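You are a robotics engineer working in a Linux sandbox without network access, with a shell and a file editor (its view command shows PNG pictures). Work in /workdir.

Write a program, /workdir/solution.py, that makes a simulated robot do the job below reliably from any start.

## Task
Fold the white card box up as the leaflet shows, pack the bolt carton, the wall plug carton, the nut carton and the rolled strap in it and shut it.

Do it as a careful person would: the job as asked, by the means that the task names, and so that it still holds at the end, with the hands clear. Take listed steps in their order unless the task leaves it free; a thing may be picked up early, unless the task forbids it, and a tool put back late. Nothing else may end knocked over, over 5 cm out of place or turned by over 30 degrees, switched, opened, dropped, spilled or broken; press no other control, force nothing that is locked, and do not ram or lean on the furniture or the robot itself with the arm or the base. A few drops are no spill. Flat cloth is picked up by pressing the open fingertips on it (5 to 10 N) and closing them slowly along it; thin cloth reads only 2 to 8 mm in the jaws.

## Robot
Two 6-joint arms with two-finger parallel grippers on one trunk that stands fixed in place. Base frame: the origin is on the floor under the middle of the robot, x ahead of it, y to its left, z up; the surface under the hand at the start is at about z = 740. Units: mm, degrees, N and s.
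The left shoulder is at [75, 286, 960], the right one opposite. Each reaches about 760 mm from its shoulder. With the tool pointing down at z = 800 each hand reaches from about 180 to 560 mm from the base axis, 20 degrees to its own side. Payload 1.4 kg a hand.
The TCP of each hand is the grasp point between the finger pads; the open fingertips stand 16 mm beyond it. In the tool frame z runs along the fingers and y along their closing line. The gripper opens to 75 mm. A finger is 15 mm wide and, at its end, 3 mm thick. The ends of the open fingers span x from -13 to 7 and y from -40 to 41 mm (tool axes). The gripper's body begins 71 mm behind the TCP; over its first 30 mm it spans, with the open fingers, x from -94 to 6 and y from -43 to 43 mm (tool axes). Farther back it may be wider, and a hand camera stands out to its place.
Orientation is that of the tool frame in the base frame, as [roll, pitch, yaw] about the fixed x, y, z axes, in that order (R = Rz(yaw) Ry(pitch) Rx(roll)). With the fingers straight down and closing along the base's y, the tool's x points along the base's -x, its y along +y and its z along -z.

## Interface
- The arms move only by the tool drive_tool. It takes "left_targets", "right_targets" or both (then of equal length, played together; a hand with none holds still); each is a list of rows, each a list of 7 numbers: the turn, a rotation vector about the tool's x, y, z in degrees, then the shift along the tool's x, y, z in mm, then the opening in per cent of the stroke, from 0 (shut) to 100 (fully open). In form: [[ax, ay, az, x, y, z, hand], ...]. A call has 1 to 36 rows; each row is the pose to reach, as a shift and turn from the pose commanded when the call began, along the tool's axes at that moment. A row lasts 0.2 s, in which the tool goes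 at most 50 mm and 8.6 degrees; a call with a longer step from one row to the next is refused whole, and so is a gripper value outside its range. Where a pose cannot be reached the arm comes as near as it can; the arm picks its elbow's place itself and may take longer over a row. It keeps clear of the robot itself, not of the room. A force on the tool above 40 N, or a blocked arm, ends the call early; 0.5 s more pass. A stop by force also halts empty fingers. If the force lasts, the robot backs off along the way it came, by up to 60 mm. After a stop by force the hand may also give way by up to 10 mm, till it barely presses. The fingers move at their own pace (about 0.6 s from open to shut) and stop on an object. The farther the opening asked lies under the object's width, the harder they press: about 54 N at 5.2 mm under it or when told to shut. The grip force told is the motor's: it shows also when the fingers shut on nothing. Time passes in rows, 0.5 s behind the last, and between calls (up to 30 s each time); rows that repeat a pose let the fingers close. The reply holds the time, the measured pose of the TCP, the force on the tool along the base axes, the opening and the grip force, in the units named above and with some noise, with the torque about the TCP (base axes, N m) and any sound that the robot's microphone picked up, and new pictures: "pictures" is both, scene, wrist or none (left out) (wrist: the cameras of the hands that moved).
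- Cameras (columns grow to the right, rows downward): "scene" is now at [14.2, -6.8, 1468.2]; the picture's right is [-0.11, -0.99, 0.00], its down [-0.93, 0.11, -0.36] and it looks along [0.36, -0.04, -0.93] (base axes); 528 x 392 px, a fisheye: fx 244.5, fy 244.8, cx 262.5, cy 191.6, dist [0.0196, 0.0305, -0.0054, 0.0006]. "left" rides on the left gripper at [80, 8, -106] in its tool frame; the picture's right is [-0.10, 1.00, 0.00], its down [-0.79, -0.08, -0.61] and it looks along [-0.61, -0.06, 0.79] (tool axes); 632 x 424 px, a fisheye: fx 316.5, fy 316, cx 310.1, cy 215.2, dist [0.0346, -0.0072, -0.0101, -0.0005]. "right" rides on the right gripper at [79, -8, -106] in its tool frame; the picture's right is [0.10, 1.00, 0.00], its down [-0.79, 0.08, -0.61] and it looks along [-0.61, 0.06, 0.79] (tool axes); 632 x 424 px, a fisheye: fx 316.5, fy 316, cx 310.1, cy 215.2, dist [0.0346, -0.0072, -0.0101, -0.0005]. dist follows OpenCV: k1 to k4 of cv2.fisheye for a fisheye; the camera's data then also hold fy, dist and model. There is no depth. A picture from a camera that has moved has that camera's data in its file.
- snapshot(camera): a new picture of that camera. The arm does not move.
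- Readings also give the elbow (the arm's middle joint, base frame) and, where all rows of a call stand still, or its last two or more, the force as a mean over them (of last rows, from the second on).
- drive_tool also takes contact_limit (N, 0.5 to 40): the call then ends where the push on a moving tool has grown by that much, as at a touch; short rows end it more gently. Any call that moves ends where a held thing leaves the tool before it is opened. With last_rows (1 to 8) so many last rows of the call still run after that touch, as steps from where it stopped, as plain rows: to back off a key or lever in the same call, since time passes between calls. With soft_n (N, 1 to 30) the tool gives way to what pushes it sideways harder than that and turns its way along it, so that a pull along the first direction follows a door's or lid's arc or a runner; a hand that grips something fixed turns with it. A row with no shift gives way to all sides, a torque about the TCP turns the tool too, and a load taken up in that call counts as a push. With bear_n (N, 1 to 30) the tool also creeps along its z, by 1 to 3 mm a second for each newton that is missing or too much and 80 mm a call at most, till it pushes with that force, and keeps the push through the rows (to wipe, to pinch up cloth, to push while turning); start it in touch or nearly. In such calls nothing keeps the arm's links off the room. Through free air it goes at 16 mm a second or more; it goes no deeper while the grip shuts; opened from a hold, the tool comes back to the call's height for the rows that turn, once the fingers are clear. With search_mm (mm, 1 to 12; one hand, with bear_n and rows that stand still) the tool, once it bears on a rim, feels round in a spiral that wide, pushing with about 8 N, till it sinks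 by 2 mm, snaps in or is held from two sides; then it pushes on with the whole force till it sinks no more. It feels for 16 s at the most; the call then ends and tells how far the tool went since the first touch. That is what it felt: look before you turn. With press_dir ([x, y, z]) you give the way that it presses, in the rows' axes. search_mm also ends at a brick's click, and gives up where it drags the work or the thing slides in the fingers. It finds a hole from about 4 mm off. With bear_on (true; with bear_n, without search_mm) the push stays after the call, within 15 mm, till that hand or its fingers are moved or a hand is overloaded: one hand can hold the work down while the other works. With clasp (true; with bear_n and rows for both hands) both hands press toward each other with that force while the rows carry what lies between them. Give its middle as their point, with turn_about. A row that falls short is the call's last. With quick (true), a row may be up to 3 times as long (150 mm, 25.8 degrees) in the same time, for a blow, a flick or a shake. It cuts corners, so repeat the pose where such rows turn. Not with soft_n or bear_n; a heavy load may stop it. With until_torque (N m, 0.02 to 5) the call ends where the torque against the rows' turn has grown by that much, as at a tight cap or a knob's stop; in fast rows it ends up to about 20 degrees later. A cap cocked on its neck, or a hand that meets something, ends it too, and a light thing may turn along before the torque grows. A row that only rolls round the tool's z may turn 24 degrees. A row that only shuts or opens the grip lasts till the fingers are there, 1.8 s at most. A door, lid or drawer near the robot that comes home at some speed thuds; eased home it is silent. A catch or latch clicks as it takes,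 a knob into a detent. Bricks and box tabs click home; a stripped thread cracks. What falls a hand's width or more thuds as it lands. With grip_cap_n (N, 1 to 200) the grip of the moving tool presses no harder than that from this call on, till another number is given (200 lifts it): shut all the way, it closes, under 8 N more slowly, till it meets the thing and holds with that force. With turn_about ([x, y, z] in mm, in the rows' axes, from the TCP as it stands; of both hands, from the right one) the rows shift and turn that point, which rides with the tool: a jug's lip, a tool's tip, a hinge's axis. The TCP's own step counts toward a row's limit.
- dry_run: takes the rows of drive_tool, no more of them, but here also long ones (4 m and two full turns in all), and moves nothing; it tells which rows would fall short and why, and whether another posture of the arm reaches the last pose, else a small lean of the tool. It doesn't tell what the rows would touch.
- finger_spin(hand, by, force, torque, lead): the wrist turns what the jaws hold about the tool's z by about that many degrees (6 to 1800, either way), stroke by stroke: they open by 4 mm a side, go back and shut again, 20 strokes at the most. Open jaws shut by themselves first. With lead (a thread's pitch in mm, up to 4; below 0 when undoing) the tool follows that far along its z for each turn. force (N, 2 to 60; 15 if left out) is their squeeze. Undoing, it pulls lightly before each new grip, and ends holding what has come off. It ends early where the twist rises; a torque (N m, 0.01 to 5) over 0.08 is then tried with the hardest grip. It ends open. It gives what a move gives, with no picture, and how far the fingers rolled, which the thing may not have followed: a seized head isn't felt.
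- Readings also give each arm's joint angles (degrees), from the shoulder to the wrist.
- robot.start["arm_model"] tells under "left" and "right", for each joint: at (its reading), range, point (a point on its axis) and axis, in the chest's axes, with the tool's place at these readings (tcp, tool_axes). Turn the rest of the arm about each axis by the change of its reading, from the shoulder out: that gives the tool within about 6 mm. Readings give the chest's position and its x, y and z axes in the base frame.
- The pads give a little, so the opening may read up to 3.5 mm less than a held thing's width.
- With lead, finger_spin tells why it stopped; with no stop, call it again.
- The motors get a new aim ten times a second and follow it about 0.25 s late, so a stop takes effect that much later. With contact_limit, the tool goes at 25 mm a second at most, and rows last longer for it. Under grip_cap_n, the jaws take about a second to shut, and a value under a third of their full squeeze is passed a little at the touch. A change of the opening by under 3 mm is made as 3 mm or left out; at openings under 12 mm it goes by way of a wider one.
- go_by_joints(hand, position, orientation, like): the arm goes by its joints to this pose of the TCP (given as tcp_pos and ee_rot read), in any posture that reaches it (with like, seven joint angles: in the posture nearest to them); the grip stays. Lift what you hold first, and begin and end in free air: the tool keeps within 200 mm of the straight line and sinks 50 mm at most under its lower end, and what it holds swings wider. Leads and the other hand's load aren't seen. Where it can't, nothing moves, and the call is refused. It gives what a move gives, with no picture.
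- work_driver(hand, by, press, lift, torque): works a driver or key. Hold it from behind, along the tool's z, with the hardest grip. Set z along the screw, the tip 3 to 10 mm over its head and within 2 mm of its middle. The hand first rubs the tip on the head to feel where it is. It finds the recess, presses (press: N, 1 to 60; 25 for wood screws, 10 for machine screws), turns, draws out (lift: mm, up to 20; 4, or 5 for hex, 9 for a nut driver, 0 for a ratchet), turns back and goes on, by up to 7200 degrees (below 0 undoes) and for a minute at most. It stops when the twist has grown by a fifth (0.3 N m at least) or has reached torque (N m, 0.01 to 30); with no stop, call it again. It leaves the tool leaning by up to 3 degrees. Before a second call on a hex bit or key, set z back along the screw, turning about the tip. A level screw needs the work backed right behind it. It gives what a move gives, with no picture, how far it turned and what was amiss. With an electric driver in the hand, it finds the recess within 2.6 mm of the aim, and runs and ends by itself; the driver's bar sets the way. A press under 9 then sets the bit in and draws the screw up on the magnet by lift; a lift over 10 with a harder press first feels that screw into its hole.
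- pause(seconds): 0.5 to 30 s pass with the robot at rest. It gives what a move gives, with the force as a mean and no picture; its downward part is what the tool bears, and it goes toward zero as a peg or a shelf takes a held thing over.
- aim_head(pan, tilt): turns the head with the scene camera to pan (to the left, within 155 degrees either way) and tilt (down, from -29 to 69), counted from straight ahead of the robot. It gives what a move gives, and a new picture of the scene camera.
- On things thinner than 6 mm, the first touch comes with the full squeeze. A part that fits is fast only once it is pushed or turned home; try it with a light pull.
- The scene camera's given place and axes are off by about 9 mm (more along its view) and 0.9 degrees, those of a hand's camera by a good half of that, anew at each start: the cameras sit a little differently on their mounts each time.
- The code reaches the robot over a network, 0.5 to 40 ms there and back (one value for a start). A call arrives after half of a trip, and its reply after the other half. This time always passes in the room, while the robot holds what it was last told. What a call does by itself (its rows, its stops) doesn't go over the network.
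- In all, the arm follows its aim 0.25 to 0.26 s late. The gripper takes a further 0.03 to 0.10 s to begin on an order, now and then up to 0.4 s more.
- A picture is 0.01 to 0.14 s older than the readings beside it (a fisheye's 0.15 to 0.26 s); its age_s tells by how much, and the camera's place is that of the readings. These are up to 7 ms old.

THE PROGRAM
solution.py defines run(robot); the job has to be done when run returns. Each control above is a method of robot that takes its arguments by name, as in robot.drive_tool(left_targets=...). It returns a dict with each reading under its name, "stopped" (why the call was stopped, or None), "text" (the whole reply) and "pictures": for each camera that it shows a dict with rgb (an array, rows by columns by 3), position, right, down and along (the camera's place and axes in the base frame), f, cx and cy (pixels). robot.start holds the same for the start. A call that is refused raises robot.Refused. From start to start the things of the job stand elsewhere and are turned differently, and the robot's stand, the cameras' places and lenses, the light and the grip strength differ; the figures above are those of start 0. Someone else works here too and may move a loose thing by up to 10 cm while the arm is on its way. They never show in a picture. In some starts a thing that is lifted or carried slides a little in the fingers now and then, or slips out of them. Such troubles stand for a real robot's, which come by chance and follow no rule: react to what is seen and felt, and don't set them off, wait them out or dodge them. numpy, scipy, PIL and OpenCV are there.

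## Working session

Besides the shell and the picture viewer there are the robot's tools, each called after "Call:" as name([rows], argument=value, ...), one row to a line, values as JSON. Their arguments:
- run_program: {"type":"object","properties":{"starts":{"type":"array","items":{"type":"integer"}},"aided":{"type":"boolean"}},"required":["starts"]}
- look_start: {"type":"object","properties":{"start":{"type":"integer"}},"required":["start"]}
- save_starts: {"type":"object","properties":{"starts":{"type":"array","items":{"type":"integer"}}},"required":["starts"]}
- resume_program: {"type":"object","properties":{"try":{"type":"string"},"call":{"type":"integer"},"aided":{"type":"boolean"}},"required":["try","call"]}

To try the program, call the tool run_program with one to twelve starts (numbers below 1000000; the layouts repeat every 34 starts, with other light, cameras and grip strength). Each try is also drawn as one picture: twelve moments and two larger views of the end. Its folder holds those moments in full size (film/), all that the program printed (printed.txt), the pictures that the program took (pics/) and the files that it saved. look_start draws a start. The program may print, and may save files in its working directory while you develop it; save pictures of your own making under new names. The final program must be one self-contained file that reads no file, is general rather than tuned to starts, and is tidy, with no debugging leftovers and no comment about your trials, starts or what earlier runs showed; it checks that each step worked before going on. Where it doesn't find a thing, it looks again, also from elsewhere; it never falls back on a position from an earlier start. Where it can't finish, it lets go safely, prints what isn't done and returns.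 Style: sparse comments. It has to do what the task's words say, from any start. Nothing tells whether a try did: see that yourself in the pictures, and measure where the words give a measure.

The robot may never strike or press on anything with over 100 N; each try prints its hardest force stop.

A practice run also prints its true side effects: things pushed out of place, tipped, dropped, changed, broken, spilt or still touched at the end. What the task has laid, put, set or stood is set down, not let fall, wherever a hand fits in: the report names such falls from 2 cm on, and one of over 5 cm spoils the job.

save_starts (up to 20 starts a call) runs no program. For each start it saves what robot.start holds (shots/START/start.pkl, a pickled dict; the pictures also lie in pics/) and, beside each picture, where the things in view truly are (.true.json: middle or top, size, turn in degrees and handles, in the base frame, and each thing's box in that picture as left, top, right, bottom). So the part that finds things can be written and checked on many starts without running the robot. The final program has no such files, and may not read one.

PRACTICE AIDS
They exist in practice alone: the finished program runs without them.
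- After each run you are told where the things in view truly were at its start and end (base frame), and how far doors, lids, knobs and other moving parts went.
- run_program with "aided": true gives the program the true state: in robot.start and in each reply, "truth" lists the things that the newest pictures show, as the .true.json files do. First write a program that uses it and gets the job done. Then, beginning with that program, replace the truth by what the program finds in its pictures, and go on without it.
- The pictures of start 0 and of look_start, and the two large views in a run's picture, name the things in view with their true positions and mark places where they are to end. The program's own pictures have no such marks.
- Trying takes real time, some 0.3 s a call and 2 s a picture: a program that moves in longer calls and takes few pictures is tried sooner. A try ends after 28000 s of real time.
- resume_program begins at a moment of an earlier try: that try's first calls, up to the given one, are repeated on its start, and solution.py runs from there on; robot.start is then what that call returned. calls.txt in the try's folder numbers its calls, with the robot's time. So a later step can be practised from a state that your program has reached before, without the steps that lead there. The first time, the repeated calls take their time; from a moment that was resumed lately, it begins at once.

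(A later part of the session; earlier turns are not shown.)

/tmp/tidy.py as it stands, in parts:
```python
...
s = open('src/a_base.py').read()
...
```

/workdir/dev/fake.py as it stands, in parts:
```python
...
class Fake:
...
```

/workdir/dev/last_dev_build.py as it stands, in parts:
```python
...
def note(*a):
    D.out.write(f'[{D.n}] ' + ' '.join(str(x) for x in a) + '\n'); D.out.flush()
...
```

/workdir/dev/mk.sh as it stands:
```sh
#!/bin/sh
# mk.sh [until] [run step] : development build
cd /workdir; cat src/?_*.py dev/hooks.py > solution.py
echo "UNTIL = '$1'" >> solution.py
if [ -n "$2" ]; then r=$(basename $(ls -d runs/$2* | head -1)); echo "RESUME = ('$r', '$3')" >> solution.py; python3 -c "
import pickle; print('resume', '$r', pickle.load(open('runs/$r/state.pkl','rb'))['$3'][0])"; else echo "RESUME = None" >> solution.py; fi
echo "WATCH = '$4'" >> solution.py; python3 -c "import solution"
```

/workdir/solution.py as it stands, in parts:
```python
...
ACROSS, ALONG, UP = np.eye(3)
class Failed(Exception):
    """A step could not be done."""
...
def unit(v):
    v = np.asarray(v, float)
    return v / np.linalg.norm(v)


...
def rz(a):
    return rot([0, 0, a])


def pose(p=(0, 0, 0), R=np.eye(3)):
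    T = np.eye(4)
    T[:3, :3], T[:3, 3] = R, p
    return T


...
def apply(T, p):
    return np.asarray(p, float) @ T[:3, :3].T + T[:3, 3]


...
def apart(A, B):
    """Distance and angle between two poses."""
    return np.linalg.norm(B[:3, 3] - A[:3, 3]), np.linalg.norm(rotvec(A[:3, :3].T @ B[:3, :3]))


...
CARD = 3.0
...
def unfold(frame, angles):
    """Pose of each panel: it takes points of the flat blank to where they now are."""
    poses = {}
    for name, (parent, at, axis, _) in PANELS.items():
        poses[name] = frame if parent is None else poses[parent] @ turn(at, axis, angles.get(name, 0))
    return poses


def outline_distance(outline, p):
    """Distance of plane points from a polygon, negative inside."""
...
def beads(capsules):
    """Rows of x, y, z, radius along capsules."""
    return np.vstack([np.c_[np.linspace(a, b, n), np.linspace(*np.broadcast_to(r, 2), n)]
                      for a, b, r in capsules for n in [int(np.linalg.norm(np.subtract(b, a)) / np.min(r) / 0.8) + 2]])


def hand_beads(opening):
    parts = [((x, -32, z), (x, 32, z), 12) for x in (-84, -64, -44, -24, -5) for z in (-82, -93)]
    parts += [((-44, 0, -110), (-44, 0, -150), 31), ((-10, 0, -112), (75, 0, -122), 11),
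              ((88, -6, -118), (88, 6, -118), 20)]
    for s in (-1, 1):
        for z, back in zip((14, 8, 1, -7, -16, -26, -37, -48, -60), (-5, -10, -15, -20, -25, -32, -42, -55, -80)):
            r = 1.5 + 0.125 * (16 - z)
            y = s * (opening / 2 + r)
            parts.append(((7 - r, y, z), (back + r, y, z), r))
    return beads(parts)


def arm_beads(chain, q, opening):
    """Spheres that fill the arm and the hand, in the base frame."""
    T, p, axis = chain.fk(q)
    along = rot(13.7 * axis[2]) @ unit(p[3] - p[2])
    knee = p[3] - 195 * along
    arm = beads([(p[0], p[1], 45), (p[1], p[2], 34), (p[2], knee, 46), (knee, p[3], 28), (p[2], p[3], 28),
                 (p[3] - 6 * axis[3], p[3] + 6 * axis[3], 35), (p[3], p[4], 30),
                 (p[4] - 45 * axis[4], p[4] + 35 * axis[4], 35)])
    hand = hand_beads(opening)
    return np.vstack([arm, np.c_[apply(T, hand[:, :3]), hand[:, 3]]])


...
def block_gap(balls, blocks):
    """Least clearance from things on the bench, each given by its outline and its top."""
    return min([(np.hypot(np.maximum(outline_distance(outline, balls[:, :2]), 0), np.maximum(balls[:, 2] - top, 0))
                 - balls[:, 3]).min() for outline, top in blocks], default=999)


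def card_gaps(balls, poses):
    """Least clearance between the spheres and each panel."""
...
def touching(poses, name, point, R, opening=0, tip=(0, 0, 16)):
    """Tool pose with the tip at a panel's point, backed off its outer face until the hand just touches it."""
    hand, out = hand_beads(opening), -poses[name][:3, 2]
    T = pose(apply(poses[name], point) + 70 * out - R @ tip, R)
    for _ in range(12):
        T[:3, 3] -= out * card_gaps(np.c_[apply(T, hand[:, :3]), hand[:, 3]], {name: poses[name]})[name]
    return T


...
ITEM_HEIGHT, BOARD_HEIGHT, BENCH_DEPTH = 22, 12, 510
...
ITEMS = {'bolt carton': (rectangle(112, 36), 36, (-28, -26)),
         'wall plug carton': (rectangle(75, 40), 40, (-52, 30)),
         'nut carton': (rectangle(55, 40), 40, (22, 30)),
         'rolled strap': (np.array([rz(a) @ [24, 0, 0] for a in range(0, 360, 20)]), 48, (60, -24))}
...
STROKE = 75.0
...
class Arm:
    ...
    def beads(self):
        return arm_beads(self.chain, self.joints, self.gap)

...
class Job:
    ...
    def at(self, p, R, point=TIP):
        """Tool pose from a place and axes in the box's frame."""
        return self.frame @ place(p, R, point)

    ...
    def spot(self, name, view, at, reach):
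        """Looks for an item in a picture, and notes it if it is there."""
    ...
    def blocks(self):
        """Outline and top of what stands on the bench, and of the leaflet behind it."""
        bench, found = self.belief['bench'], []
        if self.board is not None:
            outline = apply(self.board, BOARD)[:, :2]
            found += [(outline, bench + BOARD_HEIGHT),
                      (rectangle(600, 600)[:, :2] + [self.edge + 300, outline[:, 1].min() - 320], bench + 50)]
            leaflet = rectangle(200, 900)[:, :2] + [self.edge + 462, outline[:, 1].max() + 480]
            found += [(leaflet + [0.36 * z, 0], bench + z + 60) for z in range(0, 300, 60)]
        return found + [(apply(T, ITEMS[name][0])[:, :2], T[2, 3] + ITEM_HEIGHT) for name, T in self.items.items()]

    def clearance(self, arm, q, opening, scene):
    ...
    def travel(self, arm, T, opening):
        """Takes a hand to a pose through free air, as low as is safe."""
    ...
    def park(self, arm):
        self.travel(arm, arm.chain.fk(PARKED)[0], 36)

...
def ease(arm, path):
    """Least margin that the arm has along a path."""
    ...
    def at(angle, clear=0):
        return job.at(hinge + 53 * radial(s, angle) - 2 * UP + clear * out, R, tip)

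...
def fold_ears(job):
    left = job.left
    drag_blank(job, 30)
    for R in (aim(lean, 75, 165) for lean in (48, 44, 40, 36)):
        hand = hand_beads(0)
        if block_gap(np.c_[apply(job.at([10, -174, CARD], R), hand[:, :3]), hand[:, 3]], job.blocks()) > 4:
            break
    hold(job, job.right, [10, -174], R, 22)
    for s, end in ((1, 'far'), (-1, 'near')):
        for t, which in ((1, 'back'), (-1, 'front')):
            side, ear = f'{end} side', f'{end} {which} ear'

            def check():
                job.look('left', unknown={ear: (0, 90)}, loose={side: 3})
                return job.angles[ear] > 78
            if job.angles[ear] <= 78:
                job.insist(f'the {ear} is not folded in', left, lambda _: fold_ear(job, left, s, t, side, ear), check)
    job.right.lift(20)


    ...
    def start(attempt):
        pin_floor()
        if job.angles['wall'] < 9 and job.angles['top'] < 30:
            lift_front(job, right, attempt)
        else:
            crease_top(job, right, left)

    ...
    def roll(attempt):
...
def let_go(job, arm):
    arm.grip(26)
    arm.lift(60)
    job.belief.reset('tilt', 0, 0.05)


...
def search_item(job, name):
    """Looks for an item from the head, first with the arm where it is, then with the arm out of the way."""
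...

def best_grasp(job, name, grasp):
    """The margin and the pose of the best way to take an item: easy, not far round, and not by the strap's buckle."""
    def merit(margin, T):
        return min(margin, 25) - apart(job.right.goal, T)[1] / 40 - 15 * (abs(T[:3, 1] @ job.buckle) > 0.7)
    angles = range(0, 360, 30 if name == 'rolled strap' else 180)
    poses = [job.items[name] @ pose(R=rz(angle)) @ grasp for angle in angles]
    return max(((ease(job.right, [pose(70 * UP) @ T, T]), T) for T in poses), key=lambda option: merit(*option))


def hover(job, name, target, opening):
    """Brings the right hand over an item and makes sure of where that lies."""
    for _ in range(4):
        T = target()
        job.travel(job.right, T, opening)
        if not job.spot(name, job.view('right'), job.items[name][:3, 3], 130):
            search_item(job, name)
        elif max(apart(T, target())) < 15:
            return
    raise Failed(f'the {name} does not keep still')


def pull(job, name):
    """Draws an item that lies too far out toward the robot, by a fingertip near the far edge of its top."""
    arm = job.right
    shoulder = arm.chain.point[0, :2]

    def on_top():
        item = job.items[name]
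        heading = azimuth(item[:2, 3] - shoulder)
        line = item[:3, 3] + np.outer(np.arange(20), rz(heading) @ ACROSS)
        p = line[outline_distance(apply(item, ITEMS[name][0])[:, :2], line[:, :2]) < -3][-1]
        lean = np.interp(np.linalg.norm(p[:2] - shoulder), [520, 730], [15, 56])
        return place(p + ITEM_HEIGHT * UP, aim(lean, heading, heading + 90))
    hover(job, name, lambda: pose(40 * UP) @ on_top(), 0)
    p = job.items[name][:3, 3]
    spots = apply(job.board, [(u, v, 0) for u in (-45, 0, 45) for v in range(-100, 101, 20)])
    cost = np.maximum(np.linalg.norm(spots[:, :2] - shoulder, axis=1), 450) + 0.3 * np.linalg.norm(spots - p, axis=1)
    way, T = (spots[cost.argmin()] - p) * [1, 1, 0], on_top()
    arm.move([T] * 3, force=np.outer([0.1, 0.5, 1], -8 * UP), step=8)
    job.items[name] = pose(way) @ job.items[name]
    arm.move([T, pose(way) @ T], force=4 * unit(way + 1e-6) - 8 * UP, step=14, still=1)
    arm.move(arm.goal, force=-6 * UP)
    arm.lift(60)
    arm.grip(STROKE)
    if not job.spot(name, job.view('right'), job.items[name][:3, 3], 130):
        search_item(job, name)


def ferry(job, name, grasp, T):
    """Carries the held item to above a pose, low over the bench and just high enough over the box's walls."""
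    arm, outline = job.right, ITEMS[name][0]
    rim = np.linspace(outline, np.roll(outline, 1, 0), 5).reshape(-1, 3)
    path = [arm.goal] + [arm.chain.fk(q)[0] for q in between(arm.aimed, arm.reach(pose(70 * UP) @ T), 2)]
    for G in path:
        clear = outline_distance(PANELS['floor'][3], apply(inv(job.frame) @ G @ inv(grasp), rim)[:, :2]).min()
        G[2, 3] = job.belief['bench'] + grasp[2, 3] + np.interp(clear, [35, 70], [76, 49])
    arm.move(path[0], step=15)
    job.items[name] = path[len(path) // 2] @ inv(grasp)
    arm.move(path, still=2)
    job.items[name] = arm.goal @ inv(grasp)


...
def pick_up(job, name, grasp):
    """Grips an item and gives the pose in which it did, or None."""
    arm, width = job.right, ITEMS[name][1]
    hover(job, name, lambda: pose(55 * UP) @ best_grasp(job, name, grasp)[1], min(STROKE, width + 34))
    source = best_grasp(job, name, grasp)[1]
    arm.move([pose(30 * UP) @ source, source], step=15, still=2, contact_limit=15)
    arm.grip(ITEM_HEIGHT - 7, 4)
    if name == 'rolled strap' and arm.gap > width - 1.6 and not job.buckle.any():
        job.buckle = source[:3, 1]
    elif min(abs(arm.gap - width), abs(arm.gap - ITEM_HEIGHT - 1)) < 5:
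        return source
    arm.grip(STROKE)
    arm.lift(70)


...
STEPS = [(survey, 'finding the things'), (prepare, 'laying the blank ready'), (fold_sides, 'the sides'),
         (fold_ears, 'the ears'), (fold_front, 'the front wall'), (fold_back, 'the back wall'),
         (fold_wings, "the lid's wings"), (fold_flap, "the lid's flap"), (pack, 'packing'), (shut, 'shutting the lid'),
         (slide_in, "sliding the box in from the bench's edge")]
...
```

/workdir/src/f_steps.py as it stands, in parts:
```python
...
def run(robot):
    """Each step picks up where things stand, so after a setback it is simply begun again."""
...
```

View /workdir/pics/m.png

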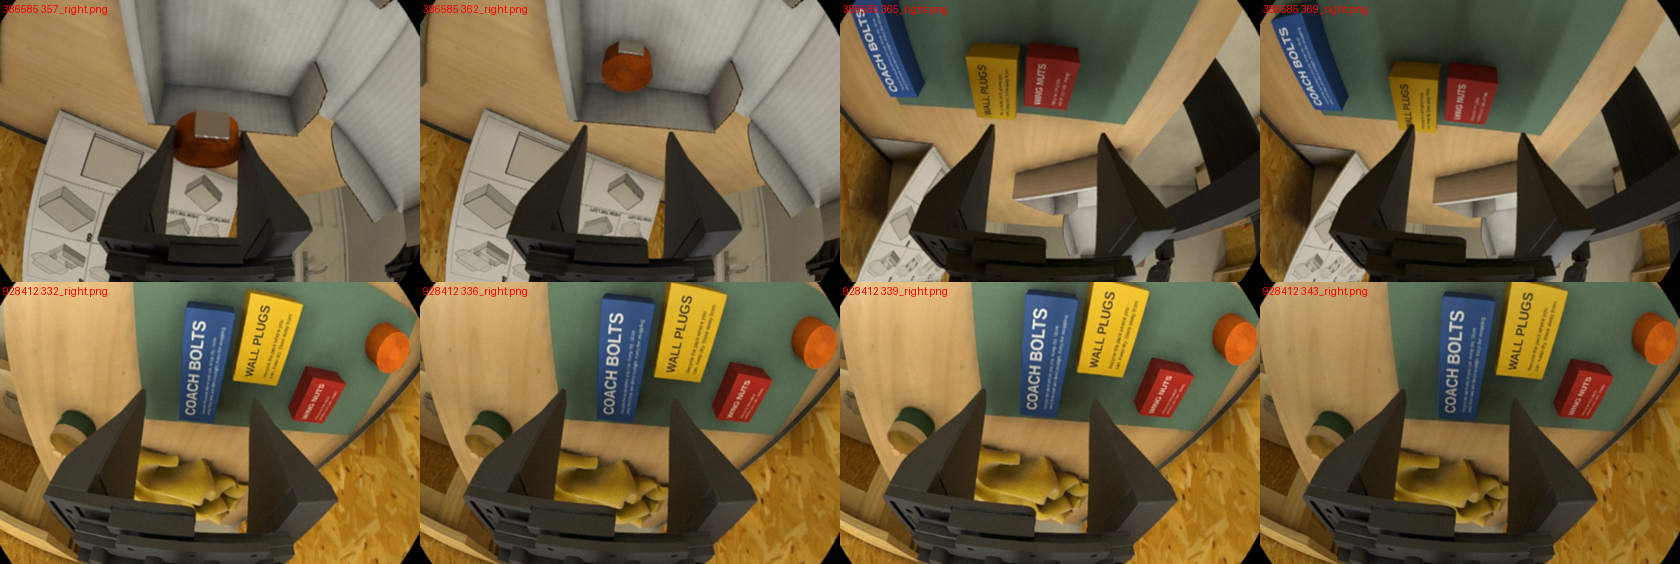

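```bash
cd /workdir && cp solution.py dev/good_113.py && cat dev/sub.py && python3 - <<'EOF'
def sub(f,a,b):
    p=f'src/{f}.py'; s=open(p).read(); assert s.count(a)==1,(f,a,s.count(a)); open(p,'w').write(s.replace(a,b))
sub('b_model','''def hand_beads(opening):
''','''def hand_beads(T, opening):
''')
sub('b_model','''    return beads(parts)
''','''    hand = beads(parts)
    return np.c_[apply(T, hand[:, :3]), hand[:, 3]]
''')
sub('b_model','''    hand = hand_beads(opening)
    return np.vstack([arm, np.c_[apply(T, hand[:, :3]), hand[:, 3]]])
''','''    return np.vstack([arm, hand_beads(T, opening)])
''')
sub('b_model','''    hand, out = hand_beads(opening), -poses[name][:3, 2]
''','''    out = -poses[name][:3, 2]
''')
sub('b_model','''card_gaps(np.c_[apply(T, hand[:, :3]), hand[:, 3]], {name: poses[name]})''','''card_gaps(hand_beads(T, opening), {name: poses[name]})''')
sub('f_steps','''        hand = hand_beads(0)
        if block_gap(np.c_[apply(job.at([10, -174, CARD], R), hand[:, :3]), hand[:, 3]], job.blocks()) > 4:
''','''        if block_gap(hand_beads(job.at([10, -174, CARD], R), 0), job.blocks()) > 4:
''')
sub('e_job','''        return found + [(apply(T, ITEMS[name][0])[:, :2], T[2, 3] + ITEM_HEIGHT) for name, T in self.items.items()]
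''','''        return found + self.item_blocks()

    def item_blocks(self, but=None):
        return [(apply(T, ITEMS[name][0])[:, :2], T[2, 3] + ITEM_HEIGHT)
                for name, T in self.items.items() if name != but]
''')
sub('f_steps','''def best_grasp(job, name, grasp):
    """The margin and the pose of the best way to take an item: easy, not far round, and not by the strap's buckle."""
    def merit(margin, T):
        return min(margin, 25) - apart(job.right.goal, T)[1] / 40 - 15 * (abs(T[:3, 1] @ job.buckle) > 0.7)
    angles = range(0, 360, 30 if name == 'rolled strap' else 180)
    poses = [job.items[name] @ pose(R=rz(angle)) @ grasp for angle in angles]
    return max(((ease(job.right, [pose(70 * UP) @ T, T]), T) for T in poses), key=lambda option: merit(*option))


def hover(job, name, target, opening):
    """Brings the right hand over an item and makes sure of where that lies."""
    for _ in range(4):
        T = target()
        job.travel(job.right, T, opening)
        if not job.spot(name, job.view('right'), job.items[name][:3, 3], 130):
            search_item(job, name)
        elif max(apart(T, target())) < 15:
            return
    raise Failed(f'the {name} does not keep still')


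def pull(job, name):
    """Draws an item that lies too far out toward the robot, by a fingertip near the far edge of its top."""
''','''def jaws_for(name):
    return min(STROKE, ITEMS[name][1] + 34)


def rim_of(name):
    outline = ITEMS[name][0]
    return np.linspace(outline, np.roll(outline, 1, 0), 5).reshape(-1, 3)


def best_grasp(job, name, grasp):
    """The margin and the pose of the best way to take an item: easy, with room for the fingers, not far round,
    and not by the strap's buckle."""
    def margin(T):
        hand = hand_beads(T, jaws_for(name))
        room = min(block_gap(hand, job.item_blocks(name)), *card_gaps(hand, unfold(job.frame, job.angles)).values())
        return min(ease(job.right, [pose(70 * UP) @ T, T]), 2 + 5 * room)

    def merit(margin, T):
        return min(margin, 25) - apart(job.right.goal, T)[1] / 40 - 15 * (abs(T[:3, 1] @ job.buckle) > 0.7)
    angles = range(0, 360, 30 if name == 'rolled strap' else 180)
    poses = [job.items[name] @ pose(R=rz(angle)) @ grasp for angle in angles]
    return max(((margin(T), T) for T in poses), key=lambda option: merit(*option))


def hover(job, name, target, opening):
    """Brings the right hand over an item and makes sure of where that and its neighbours lie."""
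    for _ in range(4):
        T = target()
        job.travel(job.right, T, opening)
        view = job.view('right')
        if not job.spot(name, view, job.items[name][:3, 3], 130):
            search_item(job, name)
            continue
        for other in job.unpacked:
            if other != name:
                job.spot(other, view, job.items[name][:3, 3], 90)
        if max(apart(T, target())) < 15:
            return
    raise Failed(f'the {name} does not keep still')


def way_out(job, name):
    """The shift that takes an item to a place on the board that is within easy reach and clear of the others."""
    item, others = job.items[name], job.item_blocks(name)
    rim = apply(item, rim_of(name))

    def cost(way):
        gaps = [block_gap(np.c_[rim + t * way, np.zeros(len(rim))], others) for t in (0.25, 0.5, 0.75, 1)]
        far = np.linalg.norm((item[:3, 3] + way - job.right.chain.point[0])[:2])
        return max(far, 450) + 0.3 * np.linalg.norm(way) + 6 * max(0, 40 - gaps[-1]) + 50 * gaps.count(0)
    spots = apply(job.board, [(u, v, 0) for u in range(-45, 46, 15) for v in range(-100, 101, 10)])
    return min((spots - item[:3, 3]) * [1, 1, 0], key=cost)


def pull(job, name):
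    """Slides an item that lies too far out, or hemmed in, by a fingertip near the far edge of its top."""
''')
sub('f_steps','''    p = job.items[name][:3, 3]
    spots = apply(job.board, [(u, v, 0) for u in (-45, 0, 45) for v in range(-100, 101, 20)])
    cost = np.maximum(np.linalg.norm(spots[:, :2] - shoulder, axis=1), 450) + 0.3 * np.linalg.norm(spots - p, axis=1)
    way, T = (spots[cost.argmin()] - p) * [1, 1, 0], on_top()
''','''    way, T = way_out(job, name), on_top()
''')
sub('f_steps','''    arm, outline = job.right, ITEMS[name][0]
    rim = np.linspace(outline, np.roll(outline, 1, 0), 5).reshape(-1, 3)
''','''    arm, rim = job.right, rim_of(name)
''')
sub('f_steps','''best_grasp(job, name, grasp)[1], min(STROKE, width + 34))
    source = best_grasp(job, name, grasp)[1]
''','''best_grasp(job, name, grasp)[1], jaws_for(name))
    margin, source = best_grasp(job, name, grasp)
    if margin < 3:
        return None
''')
EOF
grep -n "hand_beads" src/*.py dev/hooks.py dev/fake.py | cut -c1-160; awk 'length>120' src/*.py | wc -l; cat dev/hooks.py | cut -c1-200 | head -90
```

```text
def sub(f,a,b,n=1):
    f={k[0]:'/workdir/src/'+k for k in __import__('os').listdir('/workdir/src')}.get(f,f)
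    s=open(f).read(); assert s.count(a)>=1,(f,a); assert n==0 or s.count(a)==n,(s.count(a),a); open(f,'w').write(s.replace(a,b))
def cut(f,a,b,new):
    f={k[0]:'/workdir/src/'+k for k in __import__('os').listdir('/workdir/src')}.get(f,f)
    s=open(f).read(); assert s.count(a)==1,(s.count(a),a); i=s.index(a); j=s.index(b,i+1); open(f,'w').write(s[:i]+new+s[j:])
src/b_model.py:64:def hand_beads(T, opening):
src/b_model.py:85:    return np.vstack([arm, hand_beads(T, opening)])
src/b_model.py:119:        T[:3, 3] -= out * card_gaps(hand_beads(T, opening), {name: poses[name]})[name]
src/f_steps.py:251:        if block_gap(hand_beads(job.at([10, -174, CARD], R), 0), job.blocks()) > 4:
src/f_steps.py:621:        hand = hand_beads(T, jaws_for(name))
0


# ---- development hooks
import pickle, os, copy, time, traceback, sys
np.set_printoptions(suppress=True, linewidth=220, precision=1)
SHORT = {'left side': 'near side', 'right side': 'far side', 'left front ear': 'near front ear', 'right front ear': 'far front ear', 'left back ear': 'near back ear', 'right back ear': 'far back ear',
def abbr(k): return k if ' ' not in k else ''.join(w[0] for w in k.split())
WATCH = ''
class D: n = 0; log = []; out = None; truth = {}; box = None; things = {}; shown = {}; looks = []; marks = {}; fresh = set()
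def note(*a):
    D.out.write(f'[{D.n}] ' + ' '.join(str(x) for x in a) + '\n'); D.out.flush()
def where(skip=2):
    f, names = sys._getframe(skip), []
    while f and f.f_code.co_name not in ('run', 'dev_run'):
        if f.f_code.co_name not in ('<lambda>', 'insist', 'look', 'call', 'send', 'move', 'play', 'act') and not f.f_code.co_name.startswith('dev_'): names.append(f.f_code.co_name)
        f = f.f_back
    return '<'.join(names[:3])
def freeze(job):
    s = {k: v for k, v in job.__dict__.items() if k not in ('robot', 'arms', 'left', 'right', 'views', 'belief', 'now')}
    s['now'] = {k: v for k, v in job.now.items() if k not in ('pictures', 'truth')}
    return copy.deepcopy((s, job.belief.x, job.belief.P, [{k: v for k, v in a.__dict__.items() if k not in ('job', 'chain')} for a in job.arms], D.truth, D.box, D.things))
def thaw(state, robot):
    s, x, P, arms, D.truth, D.box, D.things = copy.deepcopy(state)
    class R: start = s['now']
    job = Job(R); job.robot = robot; job.__dict__.update(s); job.belief.x, job.belief.P = x, P
    for a, d in zip(job.arms, arms): a.__dict__.update(d)
    return job
_call, _look, _spot, _rows, _travel, _send = Job.call, Job.look, Job.spot, Arm.rows, Job.travel, Arm.send
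def dev_call(job, control, **k):
    r = _call(job, control, **k); D.n += 1
    for t in r.get('truth', []) if r.get('pictures') else []:
        if 'now' in t: D.truth[SHORT.get(t['name'][15:], t['name'])] = t['now']; D.fresh.add(SHORT.get(t['name'][15:]))
        elif t['name'] == 'white card box':
            G = pose(t['centre'], rz(t['yaw']) @ rx(t['tilt'])) @ pose([0, 0, -1.5]) @ inv(turn(PIVOT, ACROSS, t['tilt'])); D.box = np.array([*G[:2, 3], t['yaw'], t['tilt']])
        else: D.things[t['name']] = t
    for l in r['text'].split('\n'):
        if 'out of reach' in l or l.startswith(('heard', 'stopped')): note('  !!', where(), l[:150])
    if r.get('stopped') == 'stopped by force': note('  !!', where(), 'late stop', r.get('stops so far'))
    D.log.append(dict(n=D.n, name=control, at=where(), now={k: v for k, v in r.items() if k not in ('text',)}, cmd={a.h: a.cmd for a in job.arms}, want={a.h: a.goal for a in job.arms}, tool={a.h: a.to
    if WATCH and control == 'drive_tool' and where().split('<')[0] == WATCH.split(':')[0]:
        for c in WATCH.split(':')[1:]: dev_call(job, 'snapshot', camera=c)
    return r
def dev_look(job, *cams, **k):
    state, n0 = freeze(job), D.n; D.fresh = set(); t = time.time()
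    job.views = []
    try: _look(job, *cams, **k)
    finally:
        D.looks.append(dict(n0=n0, n=D.n, state=state, cams=cams, args=k, after=freeze(job), at=where()))
        report(job, ''.join(v.name[0] for v in job.views))
_view = Job.view
def dev_view(job, c):
    v = _view(job, c); job.views = getattr(job, 'views', [])[-3:] + [v]; return v
Job.view = dev_view
def report(job, cams):
    b = job.belief; q = b.judge(job.views); est = np.r_[b['box'], b['tilt']]; bits = []
    for name in NAMES[1:]:
        tr = D.truth.get(name) if name in D.fresh else None
        if abs(b[name] - D.shown.get(name, 0)) > 2.5 or tr is not None and abs(tr - b[name]) > 4:
            bits.append(f'{abbr(name)}={b[name]:.0f}' + (f'({tr:.0f})' + '*' * int(abs(tr - b[name]) > 6) if tr is not None else '')); D.shown[name] = b[name]
    note(where(3), cams, 'q %.0f %.2f' % q, est.round().astype(int), 'err', (est - D.box) if D.box is not None else '', *bits)
def dev_spot(job, name, view, at, reach):
    ok = _spot(job, name, view, at, reach); t = D.things.get(name); T = job.items.get(name)
    note(where(), 'spot', name, view.name, ok and T[:3, 3].round(), ok and t and ('err', T[:3, 3] + 11 * UP - t['centre'], round((yaw_of(T) - t['yaw'] + 90) % 180 - 90), 'tilt', t.get('tilt')))
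    return ok
def dev_rows(arm, *a):
    rows = _rows(arm, *a); worst = np.full(5, 999.); other = arm.other.beads(); q = arm.readings; blocks = arm.job.blocks(); held = [b for n, b in zip([0] * (len(blocks) - len(arm.job.items)) + list(a
    for G, gap in rows[::2] + rows[-1:]:
        q, _ = arm.chain.ik(G, q); balls = arm_beads(arm.chain, q + arm.zero, gap)
        worst = np.minimum(worst, [q[2], bead_gap(balls, other), min((q - arm.chain.lo).min(), (arm.chain.hi - q).min()), plate_gap(balls), block_gap(balls, held)])
    if (worst < [30, 15, 1, 4, 3]).any(): note('  LOW elbow/gap/limit/plate/block', where(), arm.h, worst, q)
    return rows
Job.call, Job.look, Job.spot, Arm.rows = dev_call, dev_look, dev_spot, dev_rows
def save():
    pickle.dump(D.marks, open('state.pkl', 'wb')); pickle.dump((D.log, D.looks), open('log.pkl', 'wb'))
real_run, real_job = run, Job
class Until(Exception): pass
def run(robot):
    global Job, STEPS
    D.out = open('notes.txt', 'w'); first = 0; D.n, D.log, D.looks, D.truth, D.box, D.things, D.shown, D.marks = 0, [], [], {}, None, {}, {}, {}
    all_steps = STEPS; names = [s.__name__ for s, _ in STEPS]
    if RESUME:
        D.marks = pickle.load(open(f'/workdir/runs/{RESUME[0]}/state.pkl', 'rb')); first = names.index(RESUME[1])
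        D.n, state = D.marks[RESUME[1]]; job = thaw(state, robot); D.marks = {k: v for k, v in D.marks.items() if k in names[:first]}
        Job = lambda robot: job
    def wrap(step):
        def dev_run(job):
            D.marks.setdefault(step.__name__, (D.n, freeze(job))); note('==', step.__name__, 'clock', job.now['clock'])
            if step.__name__ == UNTIL: raise Until
            try: step(job)
            except Exception as e:
```

```bash
cd /workdir && sh dev/mk.sh && cat > dev/t_room.py <<'EOF'
import sys, os, numpy as np
sys.path.insert(0,'/workdir/dev'); import fake as F; S=F.S
from multiprocessing import Pool
def one(N):
    F.N=N; out=[]
    _bg=S.best_grasp; _pull=S.pull; seen={}
    def dev_bg(job,name,grasp):
        m,T=_bg(job,name,grasp); h=S.hand_beads(T,S.jaws_for(name))
        seen.setdefault(name[:4],[]).append((round(min(99,S.block_gap(h,job.item_blocks(name)))),round(min(S.card_gaps(h,S.unfold(job.frame,job.angles)).values()))))
        return m,T
    def dev_pull(job,name):
        w=S.way_out(job,name); out.append(f'pull {name[:4]} {np.linalg.norm(w):.0f}'); return _pull(job,name)
    S.best_grasp,S.pull=dev_bg,dev_pull
    os.makedirs(f'/tmp/fk/{N}',exist_ok=True); os.chdir(f'/tmp/fk/{N}')
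    sys.stdout=open(os.devnull,'w'); S.run(F.Fake(N))
    bad=[l[:80] for l in open('notes.txt') if 'FAILED' in l]
    return f"{N} "+' '.join(f'{k}{tuple(np.min(v,0).tolist())}' for k,v in seen.items())+' '+','.join(out)+' '+' '.join(bad)
with Pool(os.cpu_count(),maxtasksperchild=1) as p:
    for l in p.map(one,range(34),1): print(l)
EOF
OMP_NUM_THREADS=1 OPENBLAS_NUM_THREADS=1 timeout 570 python3 dev/t_room.py 2>&1 | cut -c1-150
```

```text
0 roll(53, 230) nut (10, 172) wall(11, 220) bolt(99, 167) pull bolt 124 
1 roll(61, 91) nut (8, 94) wall(10, 117) bolt(99, 118) pull wall 77,pull bolt 152 
2 roll(60, 128) nut (7, 94) wall(12, 146) bolt(99, 165) pull bolt 87 
3 bolt(11, 74) wall(12, 67) nut (39, 73) roll(99, 31) pull wall 59,pull nut  130,pull roll 194 
4 roll(59, 158) nut (10, 122) wall(11, 195) bolt(99, 242)  
5 roll(54, 172) nut (9, 125) wall(12, 187) bolt(99, 148) pull bolt 114 
6 roll(60, 167) nut (9, 137) wall(11, 208) bolt(99, 192) pull bolt 123 
7 roll(58, 110) nut (9, 67) wall(11, 117) bolt(99, 148)  
8 bolt(11, 122) wall(19, 101) nut (42, 91) roll(99, 43) pull wall 69,pull nut  141,pull roll 204 
9 bolt(11, 74) wall(18, 63) nut (45, 153) roll(99, 103)  
10 roll(58, 150) nut (10, 80) wall(12, 107) bolt(99, 122)  
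11 roll(54, 165) nut (9, 108) wall(11, 150) bolt(99, 108) pull bolt 114 
12 roll(52, 144) nut (9, 99) wall(12, 109) bolt(99, 110) pull nut  74,pull wall 131,pull bolt 206 
13 roll(52, 179) nut (11, 120) wall(11, 152) bolt(99, 152) pull nut  60,pull wall 123,pull bolt 199 
14 bolt(10, 57) wall(20, 74) nut (40, 161) roll(99, 48) pull roll 119 
15 wall(12, 199) bolt(81, 266) roll(17, 114) nut (99, 168) pull nut  126 
16 roll(55, 284) nut (11, 130) wall(11, 153) bolt(99, 143) pull wall 123,pull bolt 187 
17 roll(52, 148) nut (10, 99) wall(11, 166) bolt(99, 202)  
18 roll(54, 161) nut (9, 117) wall(11, 133) bolt(99, 138) pull wall 62,pull bolt 135 
19 roll(60, 204) nut (9, 174) wall(12, 189) bolt(99, 190) pull wall 71,pull bolt 145 
20 bolt(11, 98) wall(21, 126) nut (41, 148) roll(99, 64) pull wall 95,pull nut  141,pull roll 220 
21 bolt(11, 74) wall(20, 92) nut (40, 145) roll(99, 43) pull nut  92,pull roll 169 
22 bolt(12, 55) wall(20, 93) nut (40, 183) roll(99, 66) pull roll 159 
23 bolt(11, 139) wall(13, 140) nut (40, 141) roll(99, 66) pull nut  121,pull roll 182 
24 roll(58, 155) nut (10, 102) wall(11, 165) bolt(99, 202)  
25 bolt(11, 62) wall(19, 69) nut (42, 137) roll(99, 23) pull nut  73,pull roll 149 
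26 roll(56, 114) nut (7, 84) wall(11, 112) bolt(99, 113) pull wall 85,pull bolt 160 
27 roll(56, 235) nut (8, 76) wall(11, 150) bolt(99, 128) pull nut  59,pull wall 131,pull bolt 204 
28 roll(60, 194) nut (9, 169) wall(11, 193) bolt(99, 185) pull wall 72,pull bolt 145 
29 roll(54, 243) nut (9, 188) wall(11, 242) bolt(99, 200) pull bolt 105 
30 roll(37, 157) nut (10, 75) wall(11, 121) bolt(99, 154)  
31 bolt(12, 60) wall(20, 78) nut (43, 177) roll(99, 184)  
32 bolt(11, 154) wall(20, 163) nut (40, 254) roll(99, 205)  
33 roll(61, 111) nut (7, 95) wall(12, 152) bolt(99, 129) pull bolt 141 
```

```bash
cd /workdir && cat > dev/crowd.py <<'EOF'

def crowd(job):
    global way_out
    b = job.items.get('bolt carton', np.eye(4))[:2, 3]
    if min(np.linalg.norm(b - p) for p in ([614, -214], [522, -155])) < 20: return
    let_go(job, job.right); job.park(job.right)
    for name in ITEMS: search_item(job, name)
    rng = np.random.default_rng(int(abs(job.robot.start['left_tcp_pos'][0]) * 10))
    B, W, N, R = ITEMS
    plans = [[(W, B)], [(N, W)], [(W, B), (N, W)], [(N, W), (R, N)], [(B, W), (N, W)], [(R, N), (W, N)]]
    keep = way_out
    for a, to in plans[rng.integers(len(plans))]:
        gap = rng.choice([-3, 3, 8, 14, 20])
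        def way_out(job, name):
            d = unit((job.items[to] - job.items[a])[:3, 3] * [1, 1, 0]); rim = apply(job.items[a], rim_of(a)); o = apply(job.items[to], ITEMS[to][0])[:, :2]
            t = next(t for t in range(200) if outline_distance(o, (rim + t * d)[:, :2]).min() <= gap)
            note('CROWD', a, 'to', to, 'gap', gap, 'way', t); return t * d
        pull(job, a)
    way_out = keep
    job.park(job.right)
STEPS.insert([s for s, _ in STEPS].index(pack), (crowd, 'crowd'))
EOF
sh dev/mk.sh && cat dev/crowd.py >> solution.py && python3 -c "import solution" && echo ok
```

```text
ok
```

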